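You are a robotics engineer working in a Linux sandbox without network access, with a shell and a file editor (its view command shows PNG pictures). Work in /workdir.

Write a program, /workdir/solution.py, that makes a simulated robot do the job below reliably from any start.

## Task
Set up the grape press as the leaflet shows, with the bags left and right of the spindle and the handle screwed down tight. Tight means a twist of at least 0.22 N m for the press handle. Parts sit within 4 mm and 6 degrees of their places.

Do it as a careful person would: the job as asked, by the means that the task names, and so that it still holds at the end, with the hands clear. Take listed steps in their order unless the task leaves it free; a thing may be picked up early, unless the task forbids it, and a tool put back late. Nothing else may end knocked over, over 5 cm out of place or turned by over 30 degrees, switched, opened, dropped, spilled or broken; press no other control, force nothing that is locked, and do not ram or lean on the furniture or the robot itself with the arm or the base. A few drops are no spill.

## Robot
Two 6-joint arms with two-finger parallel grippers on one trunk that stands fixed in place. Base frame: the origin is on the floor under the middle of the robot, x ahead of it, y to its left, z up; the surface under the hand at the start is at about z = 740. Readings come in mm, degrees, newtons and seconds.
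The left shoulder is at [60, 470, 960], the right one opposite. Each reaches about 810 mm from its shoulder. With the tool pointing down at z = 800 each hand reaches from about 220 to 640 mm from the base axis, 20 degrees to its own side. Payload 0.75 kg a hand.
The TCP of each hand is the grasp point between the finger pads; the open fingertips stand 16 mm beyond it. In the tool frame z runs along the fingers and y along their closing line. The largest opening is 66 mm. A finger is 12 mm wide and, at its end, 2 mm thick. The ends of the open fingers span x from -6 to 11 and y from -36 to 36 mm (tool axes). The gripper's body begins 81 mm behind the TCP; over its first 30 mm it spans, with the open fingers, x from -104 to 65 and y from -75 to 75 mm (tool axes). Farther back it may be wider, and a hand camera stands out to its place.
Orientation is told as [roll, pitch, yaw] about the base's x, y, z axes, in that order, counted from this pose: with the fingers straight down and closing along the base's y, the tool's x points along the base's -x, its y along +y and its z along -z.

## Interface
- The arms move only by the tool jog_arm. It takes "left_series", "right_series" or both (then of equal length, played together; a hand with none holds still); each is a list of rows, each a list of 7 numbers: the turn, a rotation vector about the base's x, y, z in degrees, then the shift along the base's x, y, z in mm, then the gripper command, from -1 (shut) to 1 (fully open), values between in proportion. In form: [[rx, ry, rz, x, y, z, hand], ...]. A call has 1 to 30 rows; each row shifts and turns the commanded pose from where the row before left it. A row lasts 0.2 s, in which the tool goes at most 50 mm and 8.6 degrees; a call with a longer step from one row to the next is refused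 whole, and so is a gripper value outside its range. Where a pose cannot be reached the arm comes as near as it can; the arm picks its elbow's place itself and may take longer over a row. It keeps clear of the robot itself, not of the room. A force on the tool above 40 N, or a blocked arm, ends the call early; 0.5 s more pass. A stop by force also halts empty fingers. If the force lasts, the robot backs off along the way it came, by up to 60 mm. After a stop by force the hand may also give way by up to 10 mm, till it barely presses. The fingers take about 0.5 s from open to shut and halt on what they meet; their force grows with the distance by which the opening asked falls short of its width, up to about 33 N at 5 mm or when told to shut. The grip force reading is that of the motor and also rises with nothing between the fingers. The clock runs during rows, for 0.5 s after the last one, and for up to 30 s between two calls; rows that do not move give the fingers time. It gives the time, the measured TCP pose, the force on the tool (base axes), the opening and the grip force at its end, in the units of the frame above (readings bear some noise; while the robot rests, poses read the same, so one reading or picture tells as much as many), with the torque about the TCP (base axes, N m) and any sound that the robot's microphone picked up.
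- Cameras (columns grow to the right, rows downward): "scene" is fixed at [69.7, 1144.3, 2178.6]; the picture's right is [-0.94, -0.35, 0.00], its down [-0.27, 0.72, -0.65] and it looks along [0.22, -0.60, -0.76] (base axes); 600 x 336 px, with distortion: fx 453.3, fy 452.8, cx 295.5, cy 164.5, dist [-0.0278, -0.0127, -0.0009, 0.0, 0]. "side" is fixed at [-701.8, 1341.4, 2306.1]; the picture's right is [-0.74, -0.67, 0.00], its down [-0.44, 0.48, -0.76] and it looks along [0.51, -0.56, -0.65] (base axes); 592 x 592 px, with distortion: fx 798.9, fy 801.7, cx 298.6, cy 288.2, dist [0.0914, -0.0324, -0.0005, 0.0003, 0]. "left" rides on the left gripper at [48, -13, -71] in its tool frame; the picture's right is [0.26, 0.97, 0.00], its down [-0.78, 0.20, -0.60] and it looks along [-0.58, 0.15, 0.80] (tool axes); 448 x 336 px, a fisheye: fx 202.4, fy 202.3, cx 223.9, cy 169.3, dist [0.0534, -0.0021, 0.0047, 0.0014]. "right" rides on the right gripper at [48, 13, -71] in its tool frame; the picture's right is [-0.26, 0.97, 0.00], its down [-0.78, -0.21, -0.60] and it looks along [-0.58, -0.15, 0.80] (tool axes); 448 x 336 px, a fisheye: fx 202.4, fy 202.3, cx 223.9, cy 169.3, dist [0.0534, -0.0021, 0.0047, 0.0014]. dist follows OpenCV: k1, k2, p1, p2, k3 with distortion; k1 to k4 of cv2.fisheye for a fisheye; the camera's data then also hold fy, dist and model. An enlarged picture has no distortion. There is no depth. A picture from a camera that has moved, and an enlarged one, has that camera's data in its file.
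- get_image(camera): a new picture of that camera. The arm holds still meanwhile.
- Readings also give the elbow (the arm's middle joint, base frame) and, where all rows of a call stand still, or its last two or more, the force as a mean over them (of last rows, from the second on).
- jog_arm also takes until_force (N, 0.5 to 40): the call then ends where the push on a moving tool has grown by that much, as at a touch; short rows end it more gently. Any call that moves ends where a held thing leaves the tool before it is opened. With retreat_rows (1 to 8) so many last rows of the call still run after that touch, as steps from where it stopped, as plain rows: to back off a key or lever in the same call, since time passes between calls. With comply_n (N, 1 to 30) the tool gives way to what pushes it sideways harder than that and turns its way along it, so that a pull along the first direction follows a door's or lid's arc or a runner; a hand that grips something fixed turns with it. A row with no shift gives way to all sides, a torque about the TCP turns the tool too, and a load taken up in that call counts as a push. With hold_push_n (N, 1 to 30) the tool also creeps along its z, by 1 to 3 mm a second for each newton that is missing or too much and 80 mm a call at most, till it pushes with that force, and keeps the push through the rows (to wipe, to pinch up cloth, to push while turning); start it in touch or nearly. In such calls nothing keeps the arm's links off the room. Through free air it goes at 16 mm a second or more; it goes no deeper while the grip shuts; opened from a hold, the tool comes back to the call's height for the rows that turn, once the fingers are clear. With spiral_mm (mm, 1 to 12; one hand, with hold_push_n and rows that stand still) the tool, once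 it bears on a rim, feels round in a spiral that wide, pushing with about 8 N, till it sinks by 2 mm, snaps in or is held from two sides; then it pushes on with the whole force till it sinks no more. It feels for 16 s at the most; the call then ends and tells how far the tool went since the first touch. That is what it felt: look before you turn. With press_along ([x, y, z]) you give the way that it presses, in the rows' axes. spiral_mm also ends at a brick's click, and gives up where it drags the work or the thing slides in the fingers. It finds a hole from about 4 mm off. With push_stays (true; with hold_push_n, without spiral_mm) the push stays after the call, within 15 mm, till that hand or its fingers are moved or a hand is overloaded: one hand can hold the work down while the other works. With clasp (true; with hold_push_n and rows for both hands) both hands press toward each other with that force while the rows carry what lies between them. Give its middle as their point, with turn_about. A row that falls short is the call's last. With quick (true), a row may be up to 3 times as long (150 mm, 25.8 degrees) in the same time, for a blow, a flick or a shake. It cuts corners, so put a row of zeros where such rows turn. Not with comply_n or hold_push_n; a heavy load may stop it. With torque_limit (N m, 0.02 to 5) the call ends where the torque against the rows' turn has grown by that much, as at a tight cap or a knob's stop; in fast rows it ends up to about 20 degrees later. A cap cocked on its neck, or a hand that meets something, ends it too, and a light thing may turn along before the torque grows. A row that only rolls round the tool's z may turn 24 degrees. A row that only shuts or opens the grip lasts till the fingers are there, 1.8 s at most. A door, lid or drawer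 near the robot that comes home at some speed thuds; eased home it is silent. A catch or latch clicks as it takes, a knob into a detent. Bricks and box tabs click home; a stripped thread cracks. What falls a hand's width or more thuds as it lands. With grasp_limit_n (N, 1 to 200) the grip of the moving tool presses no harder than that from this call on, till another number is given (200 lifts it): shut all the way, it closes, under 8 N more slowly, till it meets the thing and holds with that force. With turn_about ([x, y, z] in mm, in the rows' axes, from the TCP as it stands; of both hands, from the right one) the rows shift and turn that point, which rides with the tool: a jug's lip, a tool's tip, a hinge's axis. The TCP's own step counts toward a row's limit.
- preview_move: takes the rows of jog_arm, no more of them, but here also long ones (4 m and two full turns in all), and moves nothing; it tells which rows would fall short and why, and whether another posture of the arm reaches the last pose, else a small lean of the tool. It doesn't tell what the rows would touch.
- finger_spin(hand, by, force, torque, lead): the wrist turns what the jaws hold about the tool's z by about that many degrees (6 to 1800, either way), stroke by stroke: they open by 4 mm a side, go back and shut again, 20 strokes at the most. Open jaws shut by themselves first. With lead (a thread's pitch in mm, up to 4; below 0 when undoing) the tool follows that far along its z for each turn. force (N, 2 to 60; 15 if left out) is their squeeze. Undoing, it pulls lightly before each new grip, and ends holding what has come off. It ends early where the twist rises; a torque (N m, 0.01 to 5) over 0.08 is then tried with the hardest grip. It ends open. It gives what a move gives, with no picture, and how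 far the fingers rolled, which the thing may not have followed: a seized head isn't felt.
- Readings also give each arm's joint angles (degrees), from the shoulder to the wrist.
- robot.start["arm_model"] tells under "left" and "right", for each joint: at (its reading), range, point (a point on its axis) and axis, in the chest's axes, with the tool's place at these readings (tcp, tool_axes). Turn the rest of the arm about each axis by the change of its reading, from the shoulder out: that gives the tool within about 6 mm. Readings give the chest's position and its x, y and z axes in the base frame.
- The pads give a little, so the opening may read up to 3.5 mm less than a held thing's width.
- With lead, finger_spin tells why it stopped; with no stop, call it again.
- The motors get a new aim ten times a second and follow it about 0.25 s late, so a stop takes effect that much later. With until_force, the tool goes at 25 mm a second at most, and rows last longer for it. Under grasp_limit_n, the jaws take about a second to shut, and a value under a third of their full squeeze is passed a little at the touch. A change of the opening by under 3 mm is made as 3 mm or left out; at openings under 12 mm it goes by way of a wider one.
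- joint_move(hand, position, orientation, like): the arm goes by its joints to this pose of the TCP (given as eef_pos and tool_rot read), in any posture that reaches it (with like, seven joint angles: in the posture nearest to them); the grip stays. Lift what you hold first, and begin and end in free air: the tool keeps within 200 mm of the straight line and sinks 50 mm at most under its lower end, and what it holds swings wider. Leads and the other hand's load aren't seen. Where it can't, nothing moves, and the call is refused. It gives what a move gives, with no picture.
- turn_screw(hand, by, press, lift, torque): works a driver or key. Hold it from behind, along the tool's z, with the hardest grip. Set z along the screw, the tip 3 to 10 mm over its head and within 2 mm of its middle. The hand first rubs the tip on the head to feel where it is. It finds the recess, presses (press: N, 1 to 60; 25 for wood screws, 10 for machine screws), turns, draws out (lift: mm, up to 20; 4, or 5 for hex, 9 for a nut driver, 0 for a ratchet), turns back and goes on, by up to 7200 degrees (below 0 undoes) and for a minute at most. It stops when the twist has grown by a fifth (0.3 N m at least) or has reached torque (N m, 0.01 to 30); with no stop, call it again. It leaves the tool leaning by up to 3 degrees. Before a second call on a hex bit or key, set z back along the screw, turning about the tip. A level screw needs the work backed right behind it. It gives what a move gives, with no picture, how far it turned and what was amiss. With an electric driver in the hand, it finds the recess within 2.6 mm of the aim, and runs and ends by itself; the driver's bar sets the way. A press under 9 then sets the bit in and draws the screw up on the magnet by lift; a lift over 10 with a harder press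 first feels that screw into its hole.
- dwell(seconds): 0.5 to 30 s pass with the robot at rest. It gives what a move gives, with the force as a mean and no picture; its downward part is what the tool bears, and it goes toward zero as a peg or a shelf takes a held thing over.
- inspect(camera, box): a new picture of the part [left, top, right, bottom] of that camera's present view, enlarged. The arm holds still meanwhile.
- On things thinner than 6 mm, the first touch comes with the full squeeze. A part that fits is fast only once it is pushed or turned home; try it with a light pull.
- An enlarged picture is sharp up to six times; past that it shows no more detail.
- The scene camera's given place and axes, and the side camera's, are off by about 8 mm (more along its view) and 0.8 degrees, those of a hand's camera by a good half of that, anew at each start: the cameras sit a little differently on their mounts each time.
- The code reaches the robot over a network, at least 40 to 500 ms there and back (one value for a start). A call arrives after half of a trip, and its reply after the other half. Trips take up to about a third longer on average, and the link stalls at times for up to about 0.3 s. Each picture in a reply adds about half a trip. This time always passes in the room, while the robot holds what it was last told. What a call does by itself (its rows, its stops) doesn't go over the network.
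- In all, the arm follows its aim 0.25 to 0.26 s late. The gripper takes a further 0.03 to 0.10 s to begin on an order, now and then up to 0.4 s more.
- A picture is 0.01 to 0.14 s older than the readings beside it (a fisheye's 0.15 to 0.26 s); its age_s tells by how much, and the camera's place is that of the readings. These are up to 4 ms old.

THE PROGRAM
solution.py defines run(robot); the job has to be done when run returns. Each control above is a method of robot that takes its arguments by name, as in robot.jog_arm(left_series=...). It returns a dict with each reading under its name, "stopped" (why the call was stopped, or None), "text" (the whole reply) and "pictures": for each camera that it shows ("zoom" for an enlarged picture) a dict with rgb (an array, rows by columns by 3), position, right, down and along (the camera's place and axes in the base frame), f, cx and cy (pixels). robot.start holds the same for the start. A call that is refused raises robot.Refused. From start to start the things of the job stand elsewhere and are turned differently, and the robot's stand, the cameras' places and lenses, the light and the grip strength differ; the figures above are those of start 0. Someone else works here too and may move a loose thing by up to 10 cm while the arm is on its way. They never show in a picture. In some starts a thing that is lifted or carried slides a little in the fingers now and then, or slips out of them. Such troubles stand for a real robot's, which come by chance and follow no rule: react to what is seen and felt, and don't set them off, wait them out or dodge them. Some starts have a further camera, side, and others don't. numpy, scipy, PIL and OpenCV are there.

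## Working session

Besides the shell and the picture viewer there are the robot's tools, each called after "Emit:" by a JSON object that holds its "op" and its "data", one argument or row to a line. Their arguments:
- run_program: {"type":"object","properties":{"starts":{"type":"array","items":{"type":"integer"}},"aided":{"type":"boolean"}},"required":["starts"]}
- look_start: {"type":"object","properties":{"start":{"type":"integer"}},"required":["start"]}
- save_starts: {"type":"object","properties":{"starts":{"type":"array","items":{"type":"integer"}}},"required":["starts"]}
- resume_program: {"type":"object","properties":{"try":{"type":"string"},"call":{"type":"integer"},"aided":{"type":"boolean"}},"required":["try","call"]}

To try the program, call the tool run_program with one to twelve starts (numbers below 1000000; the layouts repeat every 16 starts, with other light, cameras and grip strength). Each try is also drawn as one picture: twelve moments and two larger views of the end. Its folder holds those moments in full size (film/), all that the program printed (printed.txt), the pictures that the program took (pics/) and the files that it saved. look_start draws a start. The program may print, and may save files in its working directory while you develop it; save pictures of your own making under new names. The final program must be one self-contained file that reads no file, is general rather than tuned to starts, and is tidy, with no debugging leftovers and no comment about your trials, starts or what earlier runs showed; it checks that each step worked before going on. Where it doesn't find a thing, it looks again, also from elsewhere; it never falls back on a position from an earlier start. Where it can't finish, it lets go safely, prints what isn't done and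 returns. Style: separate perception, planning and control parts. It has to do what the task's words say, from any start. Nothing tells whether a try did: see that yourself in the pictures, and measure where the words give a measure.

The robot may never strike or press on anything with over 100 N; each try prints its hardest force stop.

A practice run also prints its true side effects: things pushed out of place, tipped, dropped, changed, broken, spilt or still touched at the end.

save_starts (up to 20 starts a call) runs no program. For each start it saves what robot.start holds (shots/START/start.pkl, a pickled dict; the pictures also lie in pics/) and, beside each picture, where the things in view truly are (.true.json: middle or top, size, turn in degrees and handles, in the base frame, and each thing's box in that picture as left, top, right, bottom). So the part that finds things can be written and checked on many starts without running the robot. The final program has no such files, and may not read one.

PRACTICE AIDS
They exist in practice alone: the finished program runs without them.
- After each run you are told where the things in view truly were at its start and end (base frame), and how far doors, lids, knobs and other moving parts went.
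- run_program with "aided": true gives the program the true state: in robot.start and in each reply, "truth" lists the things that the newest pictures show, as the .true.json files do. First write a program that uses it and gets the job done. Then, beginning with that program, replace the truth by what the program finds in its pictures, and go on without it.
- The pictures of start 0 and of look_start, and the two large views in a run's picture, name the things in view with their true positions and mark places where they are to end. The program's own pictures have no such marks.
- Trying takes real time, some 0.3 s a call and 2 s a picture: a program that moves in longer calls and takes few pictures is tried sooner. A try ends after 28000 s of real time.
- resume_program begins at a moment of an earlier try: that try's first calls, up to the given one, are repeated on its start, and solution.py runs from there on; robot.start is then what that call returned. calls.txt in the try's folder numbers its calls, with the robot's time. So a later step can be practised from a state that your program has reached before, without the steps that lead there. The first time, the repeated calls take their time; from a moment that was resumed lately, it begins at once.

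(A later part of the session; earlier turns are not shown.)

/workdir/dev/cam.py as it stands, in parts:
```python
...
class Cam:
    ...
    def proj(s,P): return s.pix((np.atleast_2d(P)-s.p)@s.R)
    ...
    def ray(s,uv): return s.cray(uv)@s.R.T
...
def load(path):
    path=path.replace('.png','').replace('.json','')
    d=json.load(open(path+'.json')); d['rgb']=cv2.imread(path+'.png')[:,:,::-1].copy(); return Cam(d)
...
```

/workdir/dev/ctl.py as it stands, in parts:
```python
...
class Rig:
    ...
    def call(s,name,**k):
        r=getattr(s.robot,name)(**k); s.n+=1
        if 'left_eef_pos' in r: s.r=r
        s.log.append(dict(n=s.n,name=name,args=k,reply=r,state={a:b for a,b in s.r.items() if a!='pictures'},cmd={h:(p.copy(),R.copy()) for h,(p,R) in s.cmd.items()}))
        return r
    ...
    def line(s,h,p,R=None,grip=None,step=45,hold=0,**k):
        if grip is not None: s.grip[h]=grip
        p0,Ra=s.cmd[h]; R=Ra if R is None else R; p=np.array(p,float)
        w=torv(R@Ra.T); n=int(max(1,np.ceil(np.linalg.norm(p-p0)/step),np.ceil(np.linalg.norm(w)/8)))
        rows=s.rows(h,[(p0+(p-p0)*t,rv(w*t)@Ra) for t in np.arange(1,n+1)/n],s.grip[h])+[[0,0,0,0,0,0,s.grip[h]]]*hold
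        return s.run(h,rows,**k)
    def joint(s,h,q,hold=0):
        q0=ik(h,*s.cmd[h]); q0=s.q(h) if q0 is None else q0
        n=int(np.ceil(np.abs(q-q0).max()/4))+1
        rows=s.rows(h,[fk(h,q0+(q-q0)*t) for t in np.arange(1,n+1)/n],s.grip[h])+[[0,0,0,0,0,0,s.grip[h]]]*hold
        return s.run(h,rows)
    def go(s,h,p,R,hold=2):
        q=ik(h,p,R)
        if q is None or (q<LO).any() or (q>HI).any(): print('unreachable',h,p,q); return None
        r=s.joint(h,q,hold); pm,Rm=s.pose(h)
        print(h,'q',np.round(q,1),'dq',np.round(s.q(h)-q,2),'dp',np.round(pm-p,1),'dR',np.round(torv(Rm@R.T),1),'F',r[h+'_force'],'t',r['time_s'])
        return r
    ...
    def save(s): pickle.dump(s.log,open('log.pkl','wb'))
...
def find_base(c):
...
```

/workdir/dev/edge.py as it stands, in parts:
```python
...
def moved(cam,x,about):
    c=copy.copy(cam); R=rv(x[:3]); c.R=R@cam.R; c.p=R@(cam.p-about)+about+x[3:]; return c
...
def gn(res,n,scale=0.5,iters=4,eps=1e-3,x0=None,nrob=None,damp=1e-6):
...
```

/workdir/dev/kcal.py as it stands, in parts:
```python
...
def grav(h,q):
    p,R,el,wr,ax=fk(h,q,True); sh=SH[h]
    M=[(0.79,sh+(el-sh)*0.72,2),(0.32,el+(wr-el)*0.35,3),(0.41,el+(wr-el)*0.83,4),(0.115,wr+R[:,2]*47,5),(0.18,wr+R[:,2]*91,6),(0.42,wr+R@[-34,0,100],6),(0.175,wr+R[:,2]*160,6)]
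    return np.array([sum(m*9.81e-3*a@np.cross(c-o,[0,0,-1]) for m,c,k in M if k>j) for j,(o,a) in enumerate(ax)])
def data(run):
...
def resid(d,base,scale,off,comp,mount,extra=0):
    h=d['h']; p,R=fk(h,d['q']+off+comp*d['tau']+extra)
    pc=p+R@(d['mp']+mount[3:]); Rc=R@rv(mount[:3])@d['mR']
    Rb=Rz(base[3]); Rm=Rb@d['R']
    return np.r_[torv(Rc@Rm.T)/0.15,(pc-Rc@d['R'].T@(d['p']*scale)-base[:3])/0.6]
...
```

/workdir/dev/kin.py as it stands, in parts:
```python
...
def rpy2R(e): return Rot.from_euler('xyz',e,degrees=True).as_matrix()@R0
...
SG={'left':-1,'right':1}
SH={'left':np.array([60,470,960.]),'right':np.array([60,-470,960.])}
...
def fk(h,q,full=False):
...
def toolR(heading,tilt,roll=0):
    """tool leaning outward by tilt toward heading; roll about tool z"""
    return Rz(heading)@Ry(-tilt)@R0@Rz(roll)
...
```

View /workdir/view/a.png

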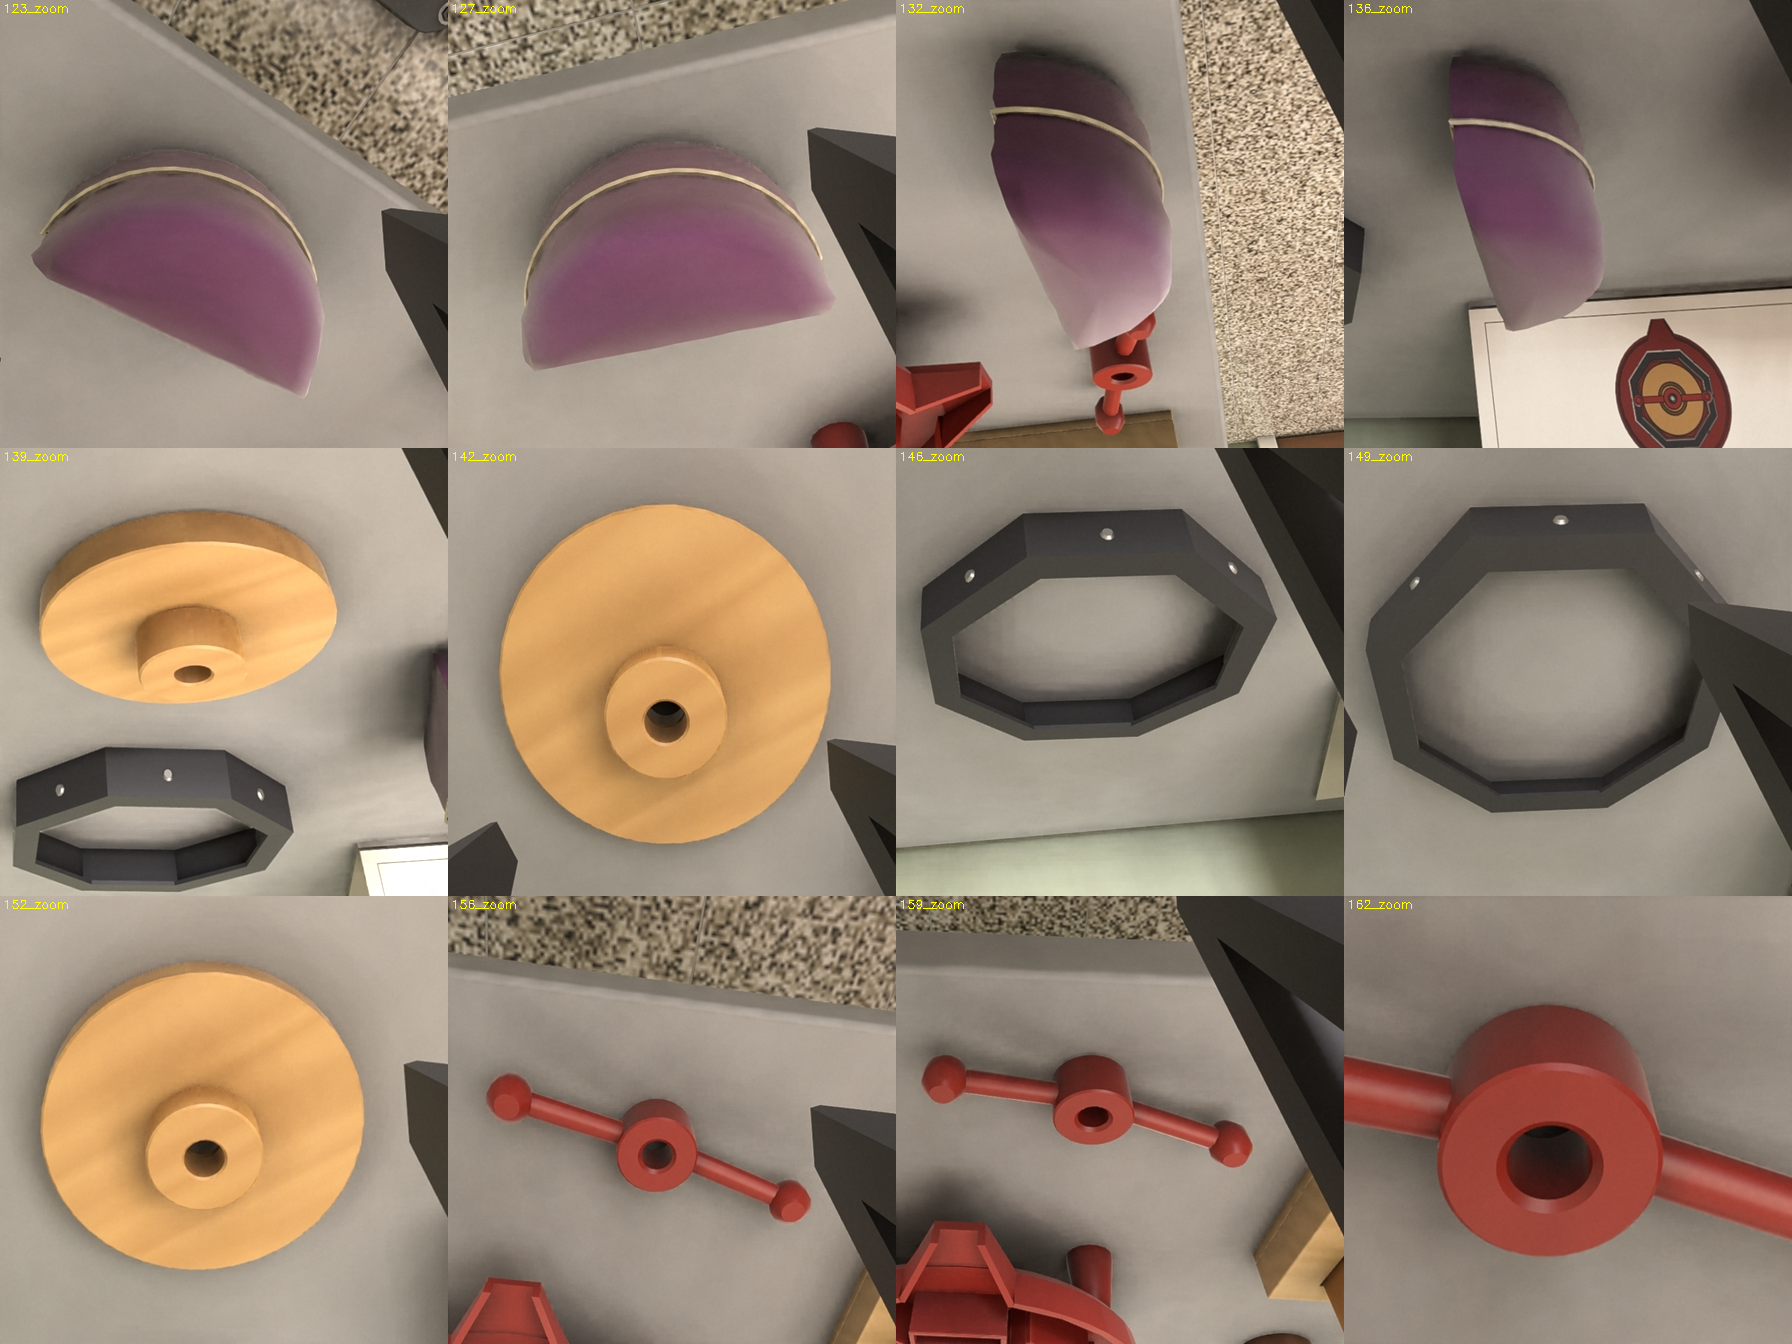

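View /workdir/view/b.png

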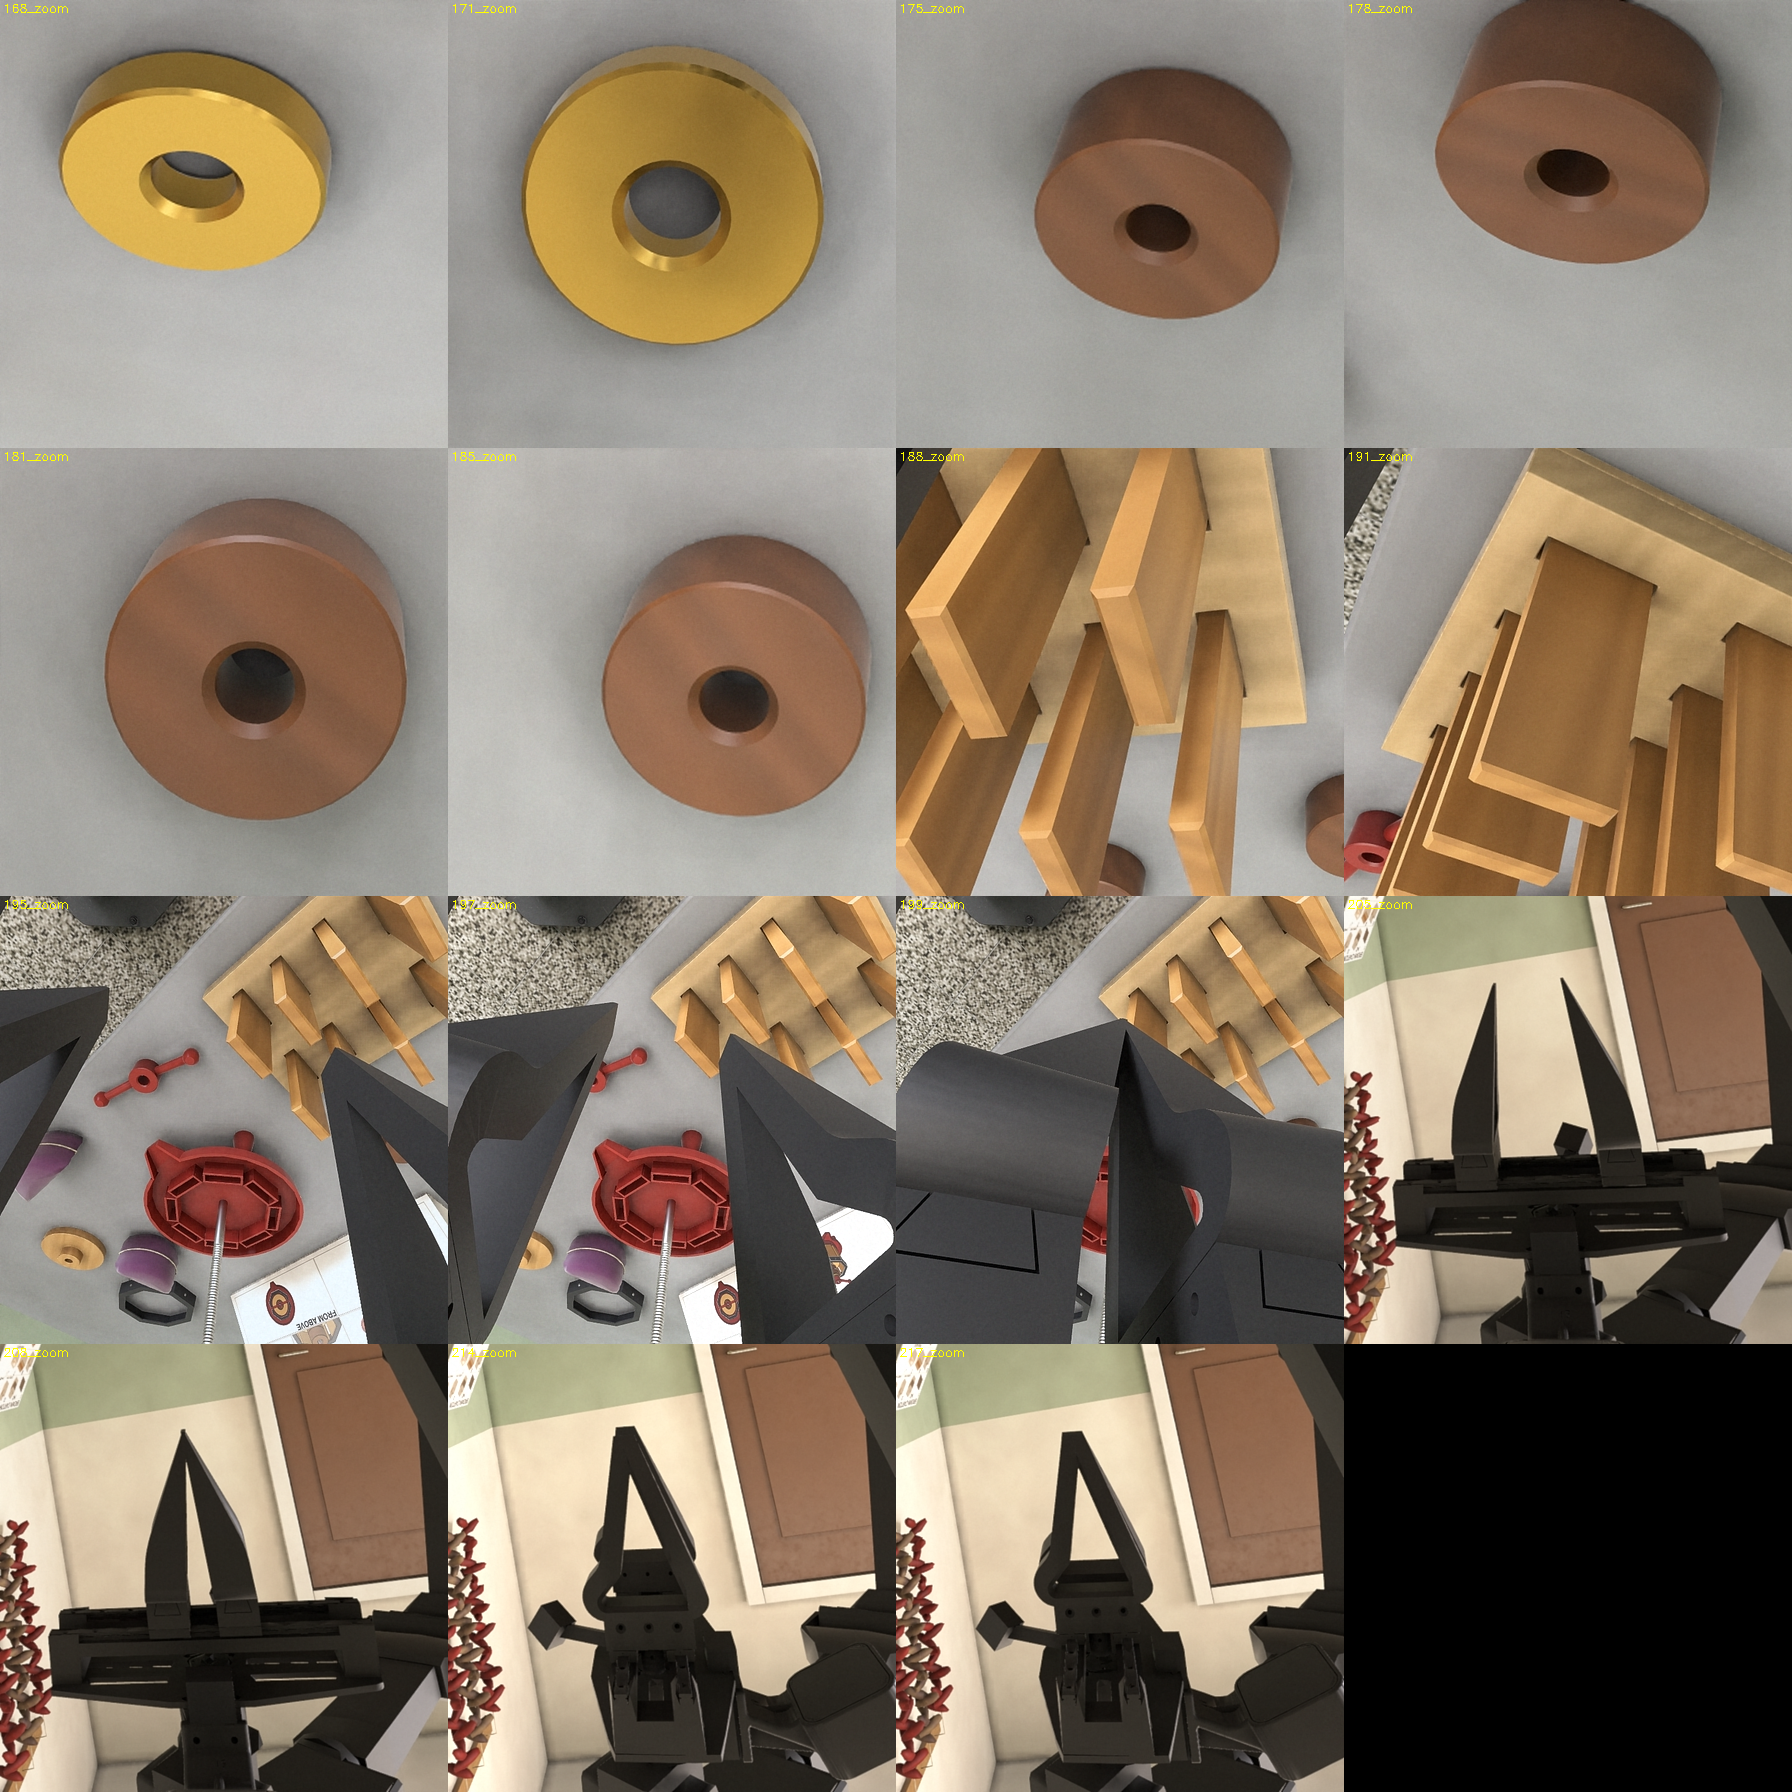

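```bash
cd /workdir/dev; cat > kcal2.py <<'EOF'
from kcal import *
runs=['004_start1','004_start7','004_start12','004_start15']
DD=[data(r) for r in runs]
def rvs(v):
    v=np.radians(v); t=np.linalg.norm(v)+1e-12; k=v/t; K=np.array([[0,-k[2],k[1]],[k[2],0,-k[0]],[-k[1],k[0],0]]); return np.eye(3)+np.sin(t)*K+(1-np.cos(t))*K@K
def jac(d,B0):
    # params: base xyz yaw, scale, off6, comp6, mount6, backlash6(sign tau), backlash6 (sign of cmd err)
    sg=np.tanh(d['tau']/0.03); 
    def f(x): return resid(d,B0+x[:4],1.015+x[4]/100,x[5:11],x[11:17],x[17:23],x[23:29]*sg+x[29:35]*d['dir'])
    return f
import itertools
for D in DD:
    prev={}
    for d in D:
        d['dir']=np.sign(d['q']-prev.get(d['h'],d['q'])); prev[d['h']]=d['q']
def solve(sc,sb,sd,verbose=False):
    # global: scale,z,yaw,comp6,back6,dir6 ; per start: xy ; per arm: off6, comp6, mount6, back6
    NG=21; NS=2+2*24; N=NG+NS*4; x=np.zeros(N)
    pr=np.zeros(N); pr[3:9]=1/2; pr[9:15]=1/(1 if sb else 1e-3); pr[15:21]=1/(sd or 1e-3)
    for i in range(4):
        for a in range(2):
            o=NG+NS*i+2+24*a; pr[o:o+24]=np.r_[np.full(6,1/3),1/(sc*np.array([1,.1,.2,.3,.6,1])+1e-4),np.full(3,1/.4),np.full(3,1/4),np.full(6,1/(sb*.2+1e-4))]
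    for it in range(3):
        Js=[];rs=[]
        for i,D in enumerate(DD):
            d=D[0]; B0=np.r_[(d['p0']-d['R0']@d['R'].T@d['p'])[:2],800,0]
            for d in D:
                M=np.zeros((35,N)); o=NG+NS*i; oa=o+2+24*(d['h']=='right')
                M[0,o]=M[1,o+1]=M[2,1]=M[3,2]=M[4,0]=1
                for k in range(6): M[5+k,oa+k]=M[11+k,oa+6+k]=M[11+k,3+k]=M[17+k,oa+12+k]=M[23+k,oa+18+k]=M[23+k,9+k]=M[29+k,15+k]=1
                f=jac(d,B0); y=M@x; r=f(y); J=np.array([(f(y+1e-3*e)-r)/1e-3 for e in np.eye(35)]).T
                Js.append(J@M*2); rs.append(r*2)
        J=np.vstack(Js); r=np.concatenate(rs); H=J.T@J+np.diag(pr**2+1e-9); dx=np.linalg.solve(H,J.T@r+pr**2*x); x-=dx
    r=(r-J@dx).reshape(-1,6)/2*[.15,.15,.15,.6,.6,.6]; sd_=np.sqrt(np.diag(np.linalg.inv(H)))
    print(sc,sb,sd,'rms',np.round(np.sqrt((r**2).mean(0)),3)*10,'scale,z,yaw',x[:3],sd_[:3],'\n   comp',x[3:9],sd_[3:9],'\n   back',x[9:15],'dir',x[15:21])
    if verbose:
        for i in range(4):
            for a in range(2):
                o=NG+NS*i+2+24*a; print(runs[i],x[o:o+6],x[o+6:o+12],x[o+12:o+18],x[o+18:o+24])
    return x
solve(0,0,0); solve(0.5,0,0,True); solve(0,1,0); solve(0,0,1); solve(.5,1,1,True)
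EOF
time python3 kcal2.py
```

```text
0 0 0 rms [1.05 0.99 0.76 4.17 4.42 5.21] scale,z,yaw [0.38 0.59 0.06] [0.18 0.4  0.02] 
   comp [ 0.   -0.02 -0.12  0.02 -0.23 -0.03] [2.   0.01 0.07 0.04 0.09 0.16] 
   back [ 0.  0.  0. -0.  0. -0.] dir [-0. -0. -0.  0.  0. -0.]
0.5 0 0 rms [0.95 0.86 0.64 4.13 4.2  4.77] scale,z,yaw [0.36 0.45 0.04] [0.18 0.41 0.03] 
   comp [ 0.   -0.01 -0.11  0.05 -0.46 -0.26] [2.   0.02 0.08 0.06 0.15 0.24] 
   back [ 0.  0.  0. -0.  0. -0.] dir [-0. -0. -0.  0.  0. -0.]
004_start1 [-1.72 -1.42  1.17  4.48  1.41 -1.12] [ 0.    0.12 -0.1   0.06 -0.58 -0.02] [  0.63  -0.48   0.02   0.62   1.96 -11.46] [ 0. -0.  0. -0.  0. -0.]
004_start1 [-0.2  -0.59  0.88  0.51  0.02 -1.56] [ 0.    0.03  0.02  0.07 -0.02 -0.13] [-0.24 -0.1  -0.02  2.    2.03 -2.31] [ 0. -0.  0. -0.  0. -0.]
004_start7 [ 1.03  0.6   0.   -4.97 -0.9   0.12] [ 0.   -0.01  0.03 -0.02  0.2   0.17] [-0.02 -0.11 -0.03  4.5   1.53 -5.13] [ 0.  0.  0. -0. -0.  0.]
004_start7 [-0.03  0.39  0.01  1.9  -1.92 -2.72] [ 0.   -0.01 -0.05  0.08  0.18 -0.38] [-0.54 -0.28 -0.1   2.18 -1.52  4.25] [ 0.  0.  0. -0. -0. -0.]
004_start12 [ 0.97  0.91 -0.46 -2.67 -0.26 -0.09] [ 0.   -0.06  0.08  0.06 -0.07  0.03] [-0.02 -0.44 -0.04 -0.33  2.08 -6.59] [ 0.  0. -0.  0. -0.  0.]
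004_start12 [ 0.69  0.82 -0.33 -2.05 -0.68 -1.98] [ 0.   -0.03  0.07 -0.35  0.24 -0.  ] [ 0.5  -0.28 -0.05  1.9  -1.01 -2.66] [ 0.  0. -0. -0.  0. -0.]
004_start15 [ 1.21  0.29  1.34 -3.9   0.82 -0.84] [ 0.   -0.03 -0.04 -0.1  -0.49  0.16] [-0.3   0.27  0.01 -3.91  0.88 -6.89] [ 0.  0.  0. -0.  0.  0.]
004_start15 [ 0.11  0.26  0.14  0.34  1.62 -2.83] [ 0.   -0.01 -0.    0.2   0.55  0.15] [-0.51 -0.59 -0.03 -7.32 -5.72  3.91] [ 0.  0.  0. -0. -0.  0.]
0 1 0 rms [1.04 0.94 0.72 4.12 4.23 5.11] scale,z,yaw [0.4  0.62 0.07] [0.18 0.41 0.02] 
   comp [ 0.   -0.03 -0.17  0.12 -0.29  0.8 ] [2.   0.01 0.07 0.04 0.09 0.73] 
   back [ 0.    0.15  0.27 -0.03  0.03 -0.05] dir [-0. -0. -0.  0.  0. -0.]
0 0 1 rms [1.04 1.   0.77 4.18 4.36 5.03] scale,z,yaw [0.42 0.67 0.06] [0.18 0.4  0.02] 
   comp [ 0.   -0.02 -0.09  0.06 -0.2   0.09] [2.   0.01 0.07 0.04 0.09 0.19] 
   back [ 0.  0.  0. -0.  0. -0.] dir [ 0.   -0.02 -0.03  0.02 -0.01 -0.01]
0.5 1 1 rms [0.92 0.88 0.63 3.94 3.95 4.52] scale,z,yaw [0.42 0.44 0.04] [0.19 0.42 0.03] 
   comp [ 0.   -0.01 -0.06  0.19 -0.51  0.54] [2.   0.02 0.08 0.07 0.15 0.77] 
   back [ 0.    0.02  0.09 -0.03 -0.   -0.04] dir [ 0.01 -0.02 -0.03  0.02 -0.01 -0.01]
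004_start1 [-1.72 -1.5   1.    4.48  1.42 -1.12] [ 0.    0.11 -0.11  0.14 -0.65  0.03] [  0.63  -0.47   0.03   0.62   1.96 -11.52] [ 0.   -0.01  0.   -0.02  0.01 -0.  ]
004_start1 [-0.2  -0.73  0.66  0.51  0.01 -1.55] [0.   0.04 0.01 0.04 0.06 0.02] [-0.24 -0.11 -0.02  2.05  2.05 -2.32] [ 0.   -0.    0.    0.02  0.   -0.02]
004_start7 [ 1.03  0.46 -0.27 -4.98 -0.86  0.13] [ 0.   -0.01  0.03  0.06  0.16 -0.  ] [-0.01 -0.1  -0.02  4.54  1.53 -5.14] [ 0.    0.   -0.   -0.01 -0.    0.02]
004_start7 [-0.04  0.26 -0.16  1.91 -1.92 -2.74] [ 0.   -0.01 -0.07  0.12  0.16  0.18] [-0.55 -0.26 -0.1   2.21 -1.49  4.12] [ 0.    0.   -0.   -0.02 -0.01 -0.06]
004_start12 [ 0.97  0.61 -0.72 -2.67 -0.27 -0.11] [ 0.   -0.05  0.1  -0.17  0.03 -0.21] [-0.02 -0.46 -0.04 -0.33  2.17 -6.15] [ 0.    0.   -0.    0.09 -0.    0.02]
004_start12 [ 0.7   0.78 -0.61 -2.07 -0.64 -1.97] [ 0.   -0.03  0.06 -0.27  0.3   0.08] [ 0.49 -0.3  -0.06  1.92 -0.95 -2.64] [ 0.    0.   -0.   -0.02  0.02 -0.02]
004_start15 [ 1.21  0.04  1.03 -3.9   0.87 -0.85] [ 0.   -0.02 -0.02 -0.13 -0.56 -0.11] [-0.31  0.27  0.02 -3.88  0.88 -6.81] [0.   0.   0.   0.01 0.   0.03]
004_start15 [ 0.12  0.23 -0.14  0.34  1.64 -2.8 ] [ 0.   -0.02  0.    0.23  0.48  0.03] [-0.53 -0.56 -0.03 -7.2  -5.73  3.65] [ 0.    0.   -0.   -0.05 -0.01  0.04]
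real	0m6.065s
user	0m7.642s
sys	0m0.080s
```

```bash
cd /workdir/dev; cat > calcam.py <<'EOF'
from kcal import *
import os
COMP=np.array([0,-0.015,-0.11,0.04,-0.3,0])
def calib(run):
    fn=f'/workdir/runs/{run}/cal.pkl'
    if os.path.exists(fn): return pickle.load(open(fn,'rb'))
    D=data(run); d=D[0]; B0=np.r_[(d['p0']-d['R0']@d['R'].T@d['p'])[:2],800,0]
    pr=np.r_[np.full(6,1/3),1/np.array([.01,.03,.05,.1,.3,.1]),np.full(3,1/.4),np.full(3,1/5)]
    def res(x):
        out=[]
        for d in D:
            y=x[2:20] if d['h']=='left' else x[20:38]
            out.append(resid(d,B0+np.r_[x[:2],0,0],1.019,y[:6],COMP+y[6:12],y[12:]))
        return np.r_[np.concatenate(out),x[2:20]*pr,x[20:38]*pr]
    x,r=gn(res,38,scale=4,iters=4,nrob=6*len(D))
    out=dict(base=B0+np.r_[x[:2],0,0],left=x[2:20],right=x[20:38]); pickle.dump(out,open(fn,'wb')); return out
def truepose(cal,h,st):
    y=cal[h]; q=q6(st[h+'_joint angles']); p0,R0_=fk(h,q); p,R=fk(h,q+y[:6]+(COMP+y[6:12])*grav(h,q))
    return p+np.array(st[h+'_eef_pos'])-p0,R
def truecam(cal,h,st,pic):
    c=Cam(pic); p,R=np.array(st[h+'_eef_pos']),rpy2R(st[h+'_tool_rot']); y=cal[h]
    pt,Rt=truepose(cal,h,st); c.p=pt+Rt@(R.T@(c.p-p)+y[15:]); c.R=Rt@rv(y[12:15])@R.T@c.R; c.tool=(pt,Rt); c.st=st; return c
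def zooms(run,cal):
    L=pickle.load(open(f'/workdir/runs/{run}/log.pkl','rb'))
    return [truecam(cal,e['args']['camera'],e['state'],e['reply']['pictures']['zoom']) for e in L if e['name']=='inspect' and e['args']['camera'] in SG]
EOF
python3 - <<'EOF'
from calcam import *
cal=calib('004_start1'); print(cal)
Z=zooms('005_start1',cal)
def px(i,u,v):
    k=i if i<12 else i-12
    return np.array([u-448*(k%4),v-448*(k//4)])
def onz(i,z,*uv): return np.array([Z[i].onz(px(i,*p),z)[0] for p in uv])
def circ(i,z,*uv):
    P=onz(i,z,*uv)[:,:2]; A=np.c_[2*P,np.ones(len(P))]; s=np.linalg.lstsq(A,(P**2).sum(1),rcond=None)[0]; return s[:2].round(1),round(2*np.sqrt(s[2]+s[0]**2+s[1]**2),1)
def T(*a):
    ps=[Z[i].p for i,_ in a]; ds=[Z[i].ray(px(i,*v))[0] for i,v in a]; X=tri(ps,ds); return np.round(X,1),[round(float(np.linalg.norm(np.cross(X-p,d))),1) for p,d in zip(ps,ds)]
print('board hole centre',T((4,(193,673)),(5,(666,721)),(8,(205,1158))))
for z in (750,752,754): print('board disc',z,circ(5,z,(500,675),(831,675),(665,843),(550,560)),circ(4,z,(41,625),(336,612),(190,541),(190,703)))
print('hub',circ(5,770,(605,718),(727,718),(666,778),(666,657)),'hole',circ(5,770,(643,721),(690,721),(666,744),(666,699)))
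print('hoop outer top',onz(7,762,(1474,536),(1650,533),(1368,650),(1394,759),(1492,812),(1607,807),(1708,747)).round(1))
print('hoop inner top',onz(7,762,(1490,571),(1629,568),(1404,656),(1419,738),(1497,782),(1599,779),(1678,730)).round(1))
print('hoop corner',T((6,(1024,548)),(7,(1474,536))),T((6,(1025,513)),(7,(1471,507))), 'lip bottom',onz(6,759,(1032,724),(1132,722)),onz(6,740,(1028,702),(1131,698)))
print('handle top',T((9,(657,1155)),(10,(1093,1115)),(11,(1550,1167))),circ(11,767,(1437,1160),(1663,1160),(1550,1257),(1550,1063)),circ(11,767,(1497,1167),(1603,1167),(1550,1213),(1550,1121)),circ(11,765,(1507,1162),(1593,1162),(1550,1200),(1550,1124)))
print('knobs',T((9,(509,1097)),(10,(944,1078))),T((9,(790,1201)),(10,(1231,1143))), 'arm',onz(11,757,(1400,1063),(1400,1132)),onz(9,757,(487,1097),(532,1097)))
print('washer',T((12,(192,184)),(13,(671,215))),circ(13,748,(522,200),(824,205),(675,345),(675,62)),circ(13,749,(611,215),(732,215),(671,271),(671,160)),circ(13,747,(624,210),(721,210),(672,257),(672,165)))
print('spacer',T((14,(1156,233)),(15,(1571,178)),(16,(254,690)),(17,(733,705))),circ(16,763,(105,680),(407,680),(255,820),(255,535)),circ(16,764,(202,690),(306,690),(254,739),(254,641)),circ(16,762,(214,686),(295,686),(255,724),(255,647)))
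print('bag corners',T((0,(32,258)),(1,(524,358))),T((0,(305,397)),(1,(835,298))), 'cord',T((0,(168,168)),(2,(1165,200))))
print('stave top',onz(18,861,(1098,596),(1134,593),(1138,725),(1175,722),(915,616),(943,610),(972,739),(1005,736)).round(1), 'rack',T((18,(1306,722)),(19,(1382,748))),onz(19,764,(1527,474),(1382,748)))
EOF
```

```text
{'base': array([559.52, -50.9 , 800.  ,   0.  ]), 'left': array([ -1.71,  -0.45,   0.39,   4.45,   1.4 ,  -1.13,   0.  ,   0.04,  -0.02,   0.02,  -0.3 ,   0.  ,   0.64,  -0.48,   0.01,   0.61,   2.03, -11.42]), 'right': array([-0.32, -0.43,  0.95,  0.54, -0.02, -1.63,  0.  ,  0.02, -0.  ,  0.02, -0.1 , -0.01, -0.23, -0.1 , -0.03,  2.06,  2.01, -2.29])}
board hole centre (array([ 511.1, -387.6,  767.2]), [0.2, 0.2, 0.0])
board disc 750 (array([ 512.3, -387.6]), np.float64(115.7)) (array([ 513.7, -387.3]), np.float64(116.0))
board disc 752 (array([ 511.6, -387.6]), np.float64(114.5)) (array([ 510.2, -387.7]), np.float64(114.4))
board disc 754 (array([ 511. , -387.5]), np.float64(113.2)) (array([ 506.6, -388.1]), np.float64(112.8))
hub (array([ 510.5, -387.7]), np.float64(39.6)) hole (array([ 510.5, -387.6]), np.float64(15.1))
hoop outer top [[ 644.7 -421.6  762. ]
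 [ 653.6 -362.6  762. ]
 [ 682.5 -472.1  762. ]
 [ 744.5 -481.7  762. ]
 [ 794.5 -443.8  762. ]
 [ 803.  -382.3  762. ]
 [ 765.7 -332.1  762. ]]
hoop inner top [[ 658.  -418.7  762. ]
 [ 665.2 -369.8  762. ]
 [ 687.8 -459.2  762. ]
 [ 733.2 -466.2  762. ]
 [ 770.8 -436.8  762. ]
 [ 778.9 -385.5  762. ]
 [ 751.1 -347.3  762. ]]
hoop corner (array([ 647.5, -423.1,  755.6]), [0.7, 0.7]) (array([ 643.1, -422.4,  741.4]), [0.3, 0.3]) lip bottom [[ 784.09 -437.92  759.  ]
 [ 793.34 -384.26  759.  ]] [[ 796.45 -440.67  740.  ]
 [ 804.2  -381.22  740.  ]]
handle top (array([368.5,   5.9, 759.9]), [0.5, 0.5, 0.5]) (array([364.7,   5.3]), np.float64(33.0)) (array([365.1,   5.4]), np.float64(15.6)) (array([365.3,   5.5]), np.float64(12.9))
knobs (array([350.5, -56.8, 759.6]), [0.3, 0.3]) (array([383. ,  68.2, 759.6]), [0.2, 0.2]) arm [[353.68 -17.03 757.  ]
 [365.3  -17.24 757.  ]] [[352.64 -65.72 757.  ]
 [350.41 -47.62 757.  ]]
washer (array([400.2, 396.9, 748.4]), [0.2, 0.2]) (array([400.3, 396.9]), np.float64(42.6)) (array([400.3, 396.8]), np.float64(16.9)) (array([400.4, 396.8]), np.float64(13.9))
spacer (array([598.3, 323.1, 764.8]), [0.4, 0.2, 0.9, 0.5]) (array([598.9, 323.7]), np.float64(52.9)) (array([598.8, 323.8]), np.float64(18.2)) (array([598.7, 323.7]), np.float64(14.4))
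bag corners (array([ 375.1, -243.9,  796.3]), [0.2, 0.2]) (array([ 374.1, -138. ,  797.1]), [1.1, 1.1]) cord (array([ 327.1, -222.6,  802.5]), [0.1, 0.1])
stave top [[369.5 281.1 861. ]
 [369.9 289.3 861. ]
 [409.4 279.5 861. ]
 [409.7 288.9 861. ]
 [368.4 237.3 861. ]
 [367.8 244.6 861. ]
 [408.6 234.9 861. ]
 [408.7 244.1 861. ]] rack (array([350.9, 332.4, 906. ]), [13.5, 13.5]) [[350.42 309.59 764.  ]
 [345.2  117.97 764.  ]]
```

```bash
cd /workdir/dev
python3 - <<'EOF'
from calcam import *
cal=calib('004_start1'); Z=zooms('005_start1',cal)
def px(i,u,v):
    k=i-12; return np.array([u-448*(k%4),v-448*(k//4)])
def onplane(i,ax,val,*uv):
    c=Z[i]; p,R=truepose(cal,'left',c.st); o=R.T@(c.p-p); out=[]
    for w in uv:
        d=R.T@c.ray(px(i,*w))[0]; out.append(o+d*(val-o[ax])/d[ax])
    return o.round(0),np.round(out,1).tolist()
print('closed, side view near finger tip',onplane(26,1,0,(1064,1432),(1083,1432)))
print(' hub',onplane(26,1,-10,(1046,1548),(1035,1585),(1050,1608),(1152,1585),(1143,1550)),onplane(26,1,10,(1046,1548),(1035,1585),(1050,1608),(1152,1585),(1143,1550))[1])
print(' cam cube',onplane(26,1,-13,(977,1617),(1000,1600),(1024,1630),(1000,1650)))
print(' d405',onplane(26,1,0,(1235,1685),(1300,1650),(1342,1665),(1344,1740),(1290,1760),(1190,1640),(1045,1680),(1060,1762)))
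print('front view half open',onplane(23,0,0,(1494,983),(1563,979),(1498,1100),(1455,1100),(1450,1148),(1498,1148),(1596,1100),(1634,1090),(1645,1145),(1598,1148)))
print(' rail',onplane(23,0,15,(1405,1162),(1702,1150),(1395,1230),(1725,1235)))
print('closed',onplane(24,0,0,(184,1432),(146,1560),(146,1603),(186,1603),(208,1600),(250,1600),(243,1540)))
im=np.hstack([cv2.resize(Z[i].rgb[:,:,::-1],None,fx=2,fy=2,interpolation=cv2.INTER_CUBIC) for i in (24,26)])
im=(255*(im/255.)**0.55).astype(np.uint8)
cv2.imwrite('../view/a.png',im)
import json,glob
from ctl import find_base
for s in range(16):
    d=pickle.load(open(f'../shots/{s}/start.pkl','rb')); out=[]
    for n in ('scene','side'):
        c=Cam(d['pictures'][n]); th=json.load(open(f'../shots/{s}/pics/000_{n}.true.json'))['things']
        th=[t for t in th if t['box'][0]>0 and t['box'][1]>0]
        P=np.array([t['centre'] for t in th]); U=np.array([[(t['box'][0]+t['box'][2])/2,(t['box'][1]+t['box'][3])/2] for t in th])
        x,_=gn(lambda x:np.r_[(moved(c,x,c.p).proj(P)-U).ravel(),x[:3]/.8,x[3:]/8],6,1.0,nrob=2*len(P)); c=moved(c,x,c.p)
        B,sc=find_base(c); out.append((round(sc,2),B[:2].tolist()))
    print(s,sorted(out)[::-1])
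EOF
```

```text
closed, side view near finger tip (array([-14., 345.,  58.]), [[6.0, 0.0, 16.2], [-3.6, 0.0, 15.6]])
 hub (array([-14., 345.,  58.]), [[21.8, -10.0, -43.0], [29.3, -10.0, -61.2], [22.7, -10.0, -72.7], [-29.5, -10.0, -62.9], [-27.0, -10.0, -45.9]]) [[19.8, 10.0, -37.3], [26.8, 10.0, -54.5], [20.6, 10.0, -65.3], [-28.7, 10.0, -56.1], [-26.3, 10.0, -40.0]]
 cam cube (array([-14., 345.,  58.]), [[61.8, -13.0, -77.4], [48.8, -13.0, -69.2], [37.5, -13.0, -84.3], [51.0, -13.0, -94.0]])
 d405 (array([-14., 345.,  58.]), [[-62.0, 0.0, -105.6], [-92.9, 0.0, -90.4], [-110.3, 0.0, -97.2], [-106.6, 0.0, -129.5], [-82.1, 0.0, -138.3], [-43.9, 0.0, -85.2], [27.5, 0.0, -102.8], [23.9, 0.0, -140.4]])
front view half open (array([-343.,  -14.,   60.]), [[0.0, 14.4, 18.0], [0.0, -20.2, 17.4], [0.0, 18.4, -39.5], [0.0, 40.0, -38.5], [0.0, 44.9, -61.7], [0.0, 20.8, -62.5], [0.0, -29.4, -41.6], [0.0, -47.8, -37.7], [0.0, -49.8, -63.4], [0.0, -27.7, -64.1]])
 rail (array([-343.,  -14.,   60.]), [[15.0, 72.2, -73.3], [15.0, -78.2, -72.1], [15.0, 80.8, -107.3], [15.0, -83.6, -112.0]])
closed (array([-342.,  -15.,   62.]), [[0.0, -2.5, 16.1], [0.0, 23.2, -45.1], [0.0, 25.4, -65.7], [0.0, 5.7, -66.3], [0.0, -5.1, -65.3], [0.0, -25.2, -65.9], [0.0, -25.2, -37.7]])
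0 [(np.float64(0.14), [450.0, 72.0]), (np.float64(0.13), [374.0, -20.0])]
1 [(np.float64(0.9), [558.0, -48.0]), (np.float64(0.88), [558.0, -48.0])]Traceback (most recent call last):
  File "<stdin>", line 26, in <module>
KeyError: 'box'
```

View /workdir/view/a.png

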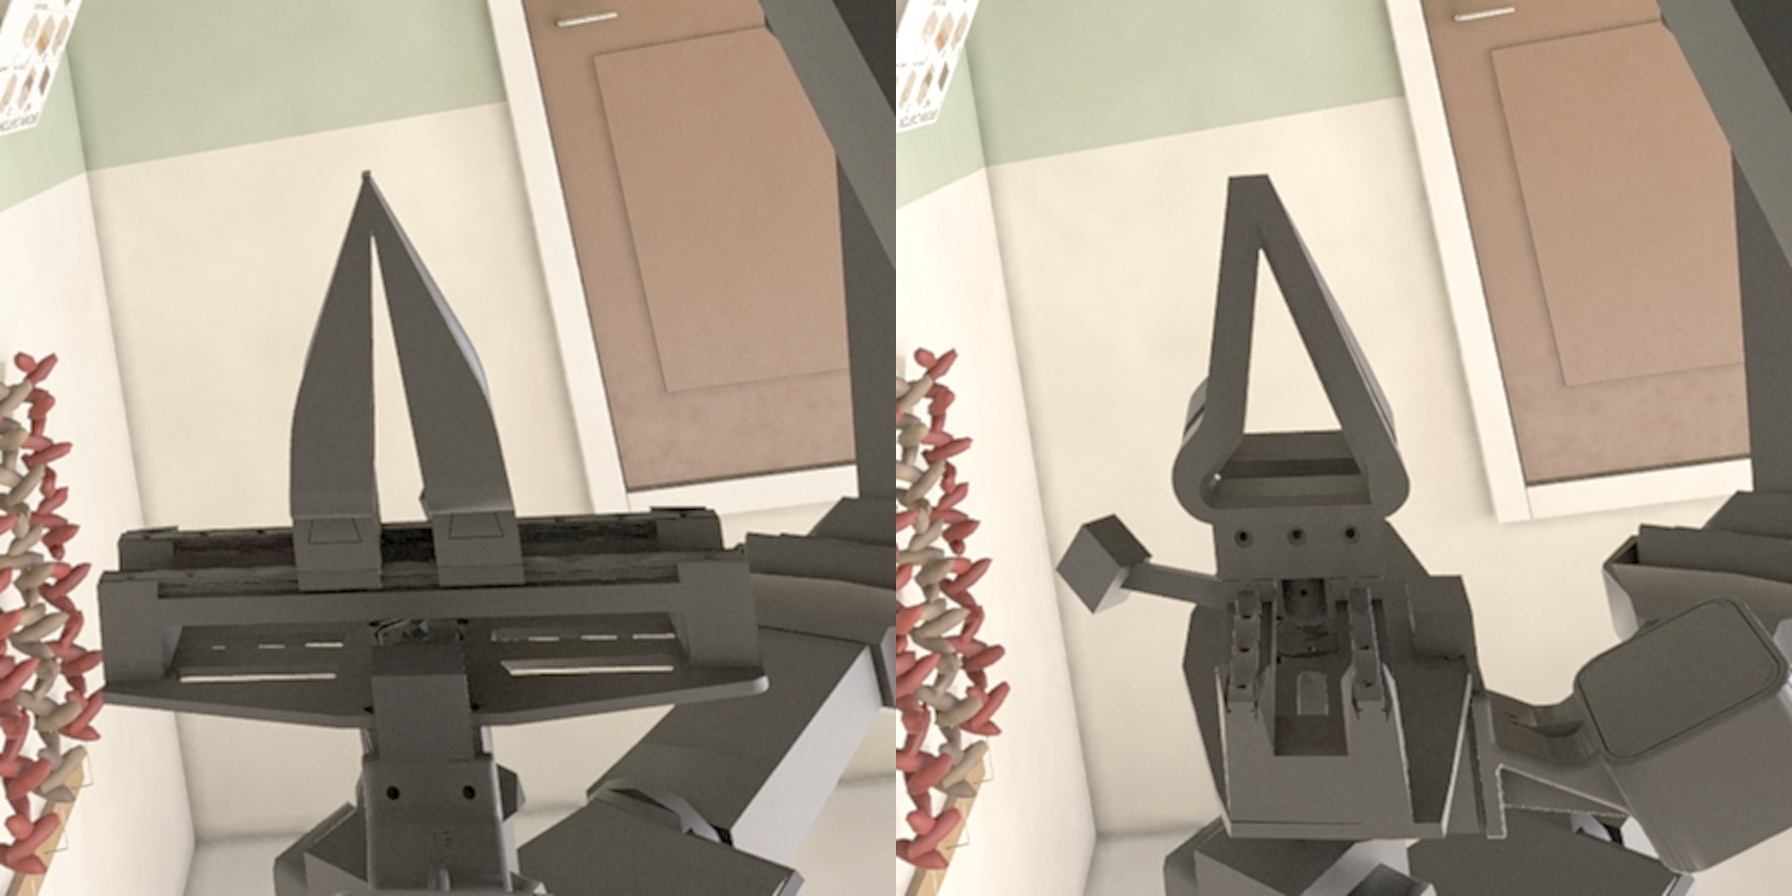

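```bash
cd /workdir/dev
python3 - <<'EOF'
from calcam import *
import json,glob
from ctl import find_base
lay={}
for s in range(16):
    d=pickle.load(open(f'../shots/{s}/start.pkl','rb')); out=[]; allth={}
    for n in ('scene','side'):
        c=Cam(d['pictures'][n]); th=json.load(open(f'../shots/{s}/pics/000_{n}.true.json'))['things']
        for t in th: allth[tuple(t['centre'])]=t
        th=[t for t in th if 'box' in t and t['box'][0]>0 and t['box'][1]>0]
        P=np.array([t['centre'] for t in th]); U=np.array([[(t['box'][0]+t['box'][2])/2,(t['box'][1]+t['box'][3])/2] for t in th])
        x,_=gn(lambda x:np.r_[(moved(c,x,c.p).proj(P)-U).ravel(),x[:3]/.8,x[3:]/8],6,1.0,nrob=2*len(P)); c=moved(c,x,c.p)
        B,sc=find_base(c); out.append((round(float(sc),2),B[:2].tolist()))
    B=max(out)[1] if s else [510,55]
    lay[s]=dict(base=B,things=list(allth.values()))
    print(s,sorted(out)[::-1],[round(float(np.hypot(*(np.array(B)-SH[h][:2])))) for h in SG])
json.dump(lay,open('layouts.json','w'))
EOF
```

```text
0 [(0.14, [450.0, 72.0]), (0.13, [374.0, -20.0])] [612, 691]
1 [(0.9, [558.0, -48.0]), (0.88, [558.0, -48.0])] [719, 653]
2 [(0.71, [502.0, -44.0]), (0.37, [510.0, -48.0])] [678, 614]
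3 [(0.63, [562.0, -20.0]), (0.22, [554.0, 0.0])] [702, 674]
4 [(0.88, [558.0, -44.0]), (0.84, [554.0, -52.0])] [716, 655]
5 [(0.56, [558.0, -52.0]), (0.29, [574.0, 24.0])] [721, 650]
6 [(0.88, [562.0, 0.0]), (0.34, [562.0, 4.0])] [688, 688]
7 [(0.85, [558.0, -100.0]), (0.82, [554.0, -104.0])] [757, 620]
8 [(0.86, [510.0, -100.0]), (0.33, [454.0, -124.0])] [726, 583]
9 [(0.89, [510.0, -152.0]), (0.77, [510.0, -152.0])] [768, 551]
10 [(0.85, [506.0, -44.0]), (0.84, [510.0, -48.0])] [681, 617]
11 [(0.86, [554.0, 4.0]), (0.82, [558.0, 0.0])] [679, 685]
12 [(0.91, [506.0, -152.0]), (0.86, [506.0, -144.0])] [765, 548]
13 [(0.84, [510.0, -48.0]), (0.81, [510.0, -48.0])] [686, 617]
14 [(0.7, [474.0, 64.0]), (0.46, [502.0, 36.0])] [580, 676]
15 [(0.92, [558.0, -100.0]), (0.67, [562.0, -104.0])] [757, 620]
```

```bash
cd /workdir
cat > solution.py <<'EOF'
import sys, os
sys.path.insert(0, '/workdir/dev')
from ctl import *
def run(robot):
    g = Rig(robot)
    import io, contextlib
    try:
      with contextlib.redirect_stdout(io.StringIO()):
        for h in SG:
            g.line(h, g.cmd[h][0] * [1, 1, 0] + [0, 0, max(1060, g.cmd[h][0][2])]); g.go(h, np.array([300, -SG[h] * 440, 1060.]), toolR(SG[h] * 10, 0))
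        for q0 in ([10, 35, 50, 20, 50, 10], [10, 0, 100, -30, 70, 30]):
            q0 = np.array(q0, float)
            for h in SG: g.joint(h, q0 - 2 * np.array([1, 1, 1, 1, 1, 1]), hold=2)
            seq = list(np.arange(-1.5, 1.6, 0.25)) + list(np.arange(1.25, -1.6, -0.25)) + [0, 0, 0, 1.5, 1.5, 1.5, -3, 3, 0]
            for k, s in enumerate(seq):
                rows = {h + '_series': g.rows(h, [fk(h, q0 + s)], 1.0) for h in SG}
                g.call('jog_arm', **rows); g.log[-1]['tag'] = (q0, s)
                if k in (28, 31): g.call('dwell', seconds=5); g.log[-1]['tag'] = (q0, s)
    finally:
        g.save()
EOF
```

```text
(no output)
```

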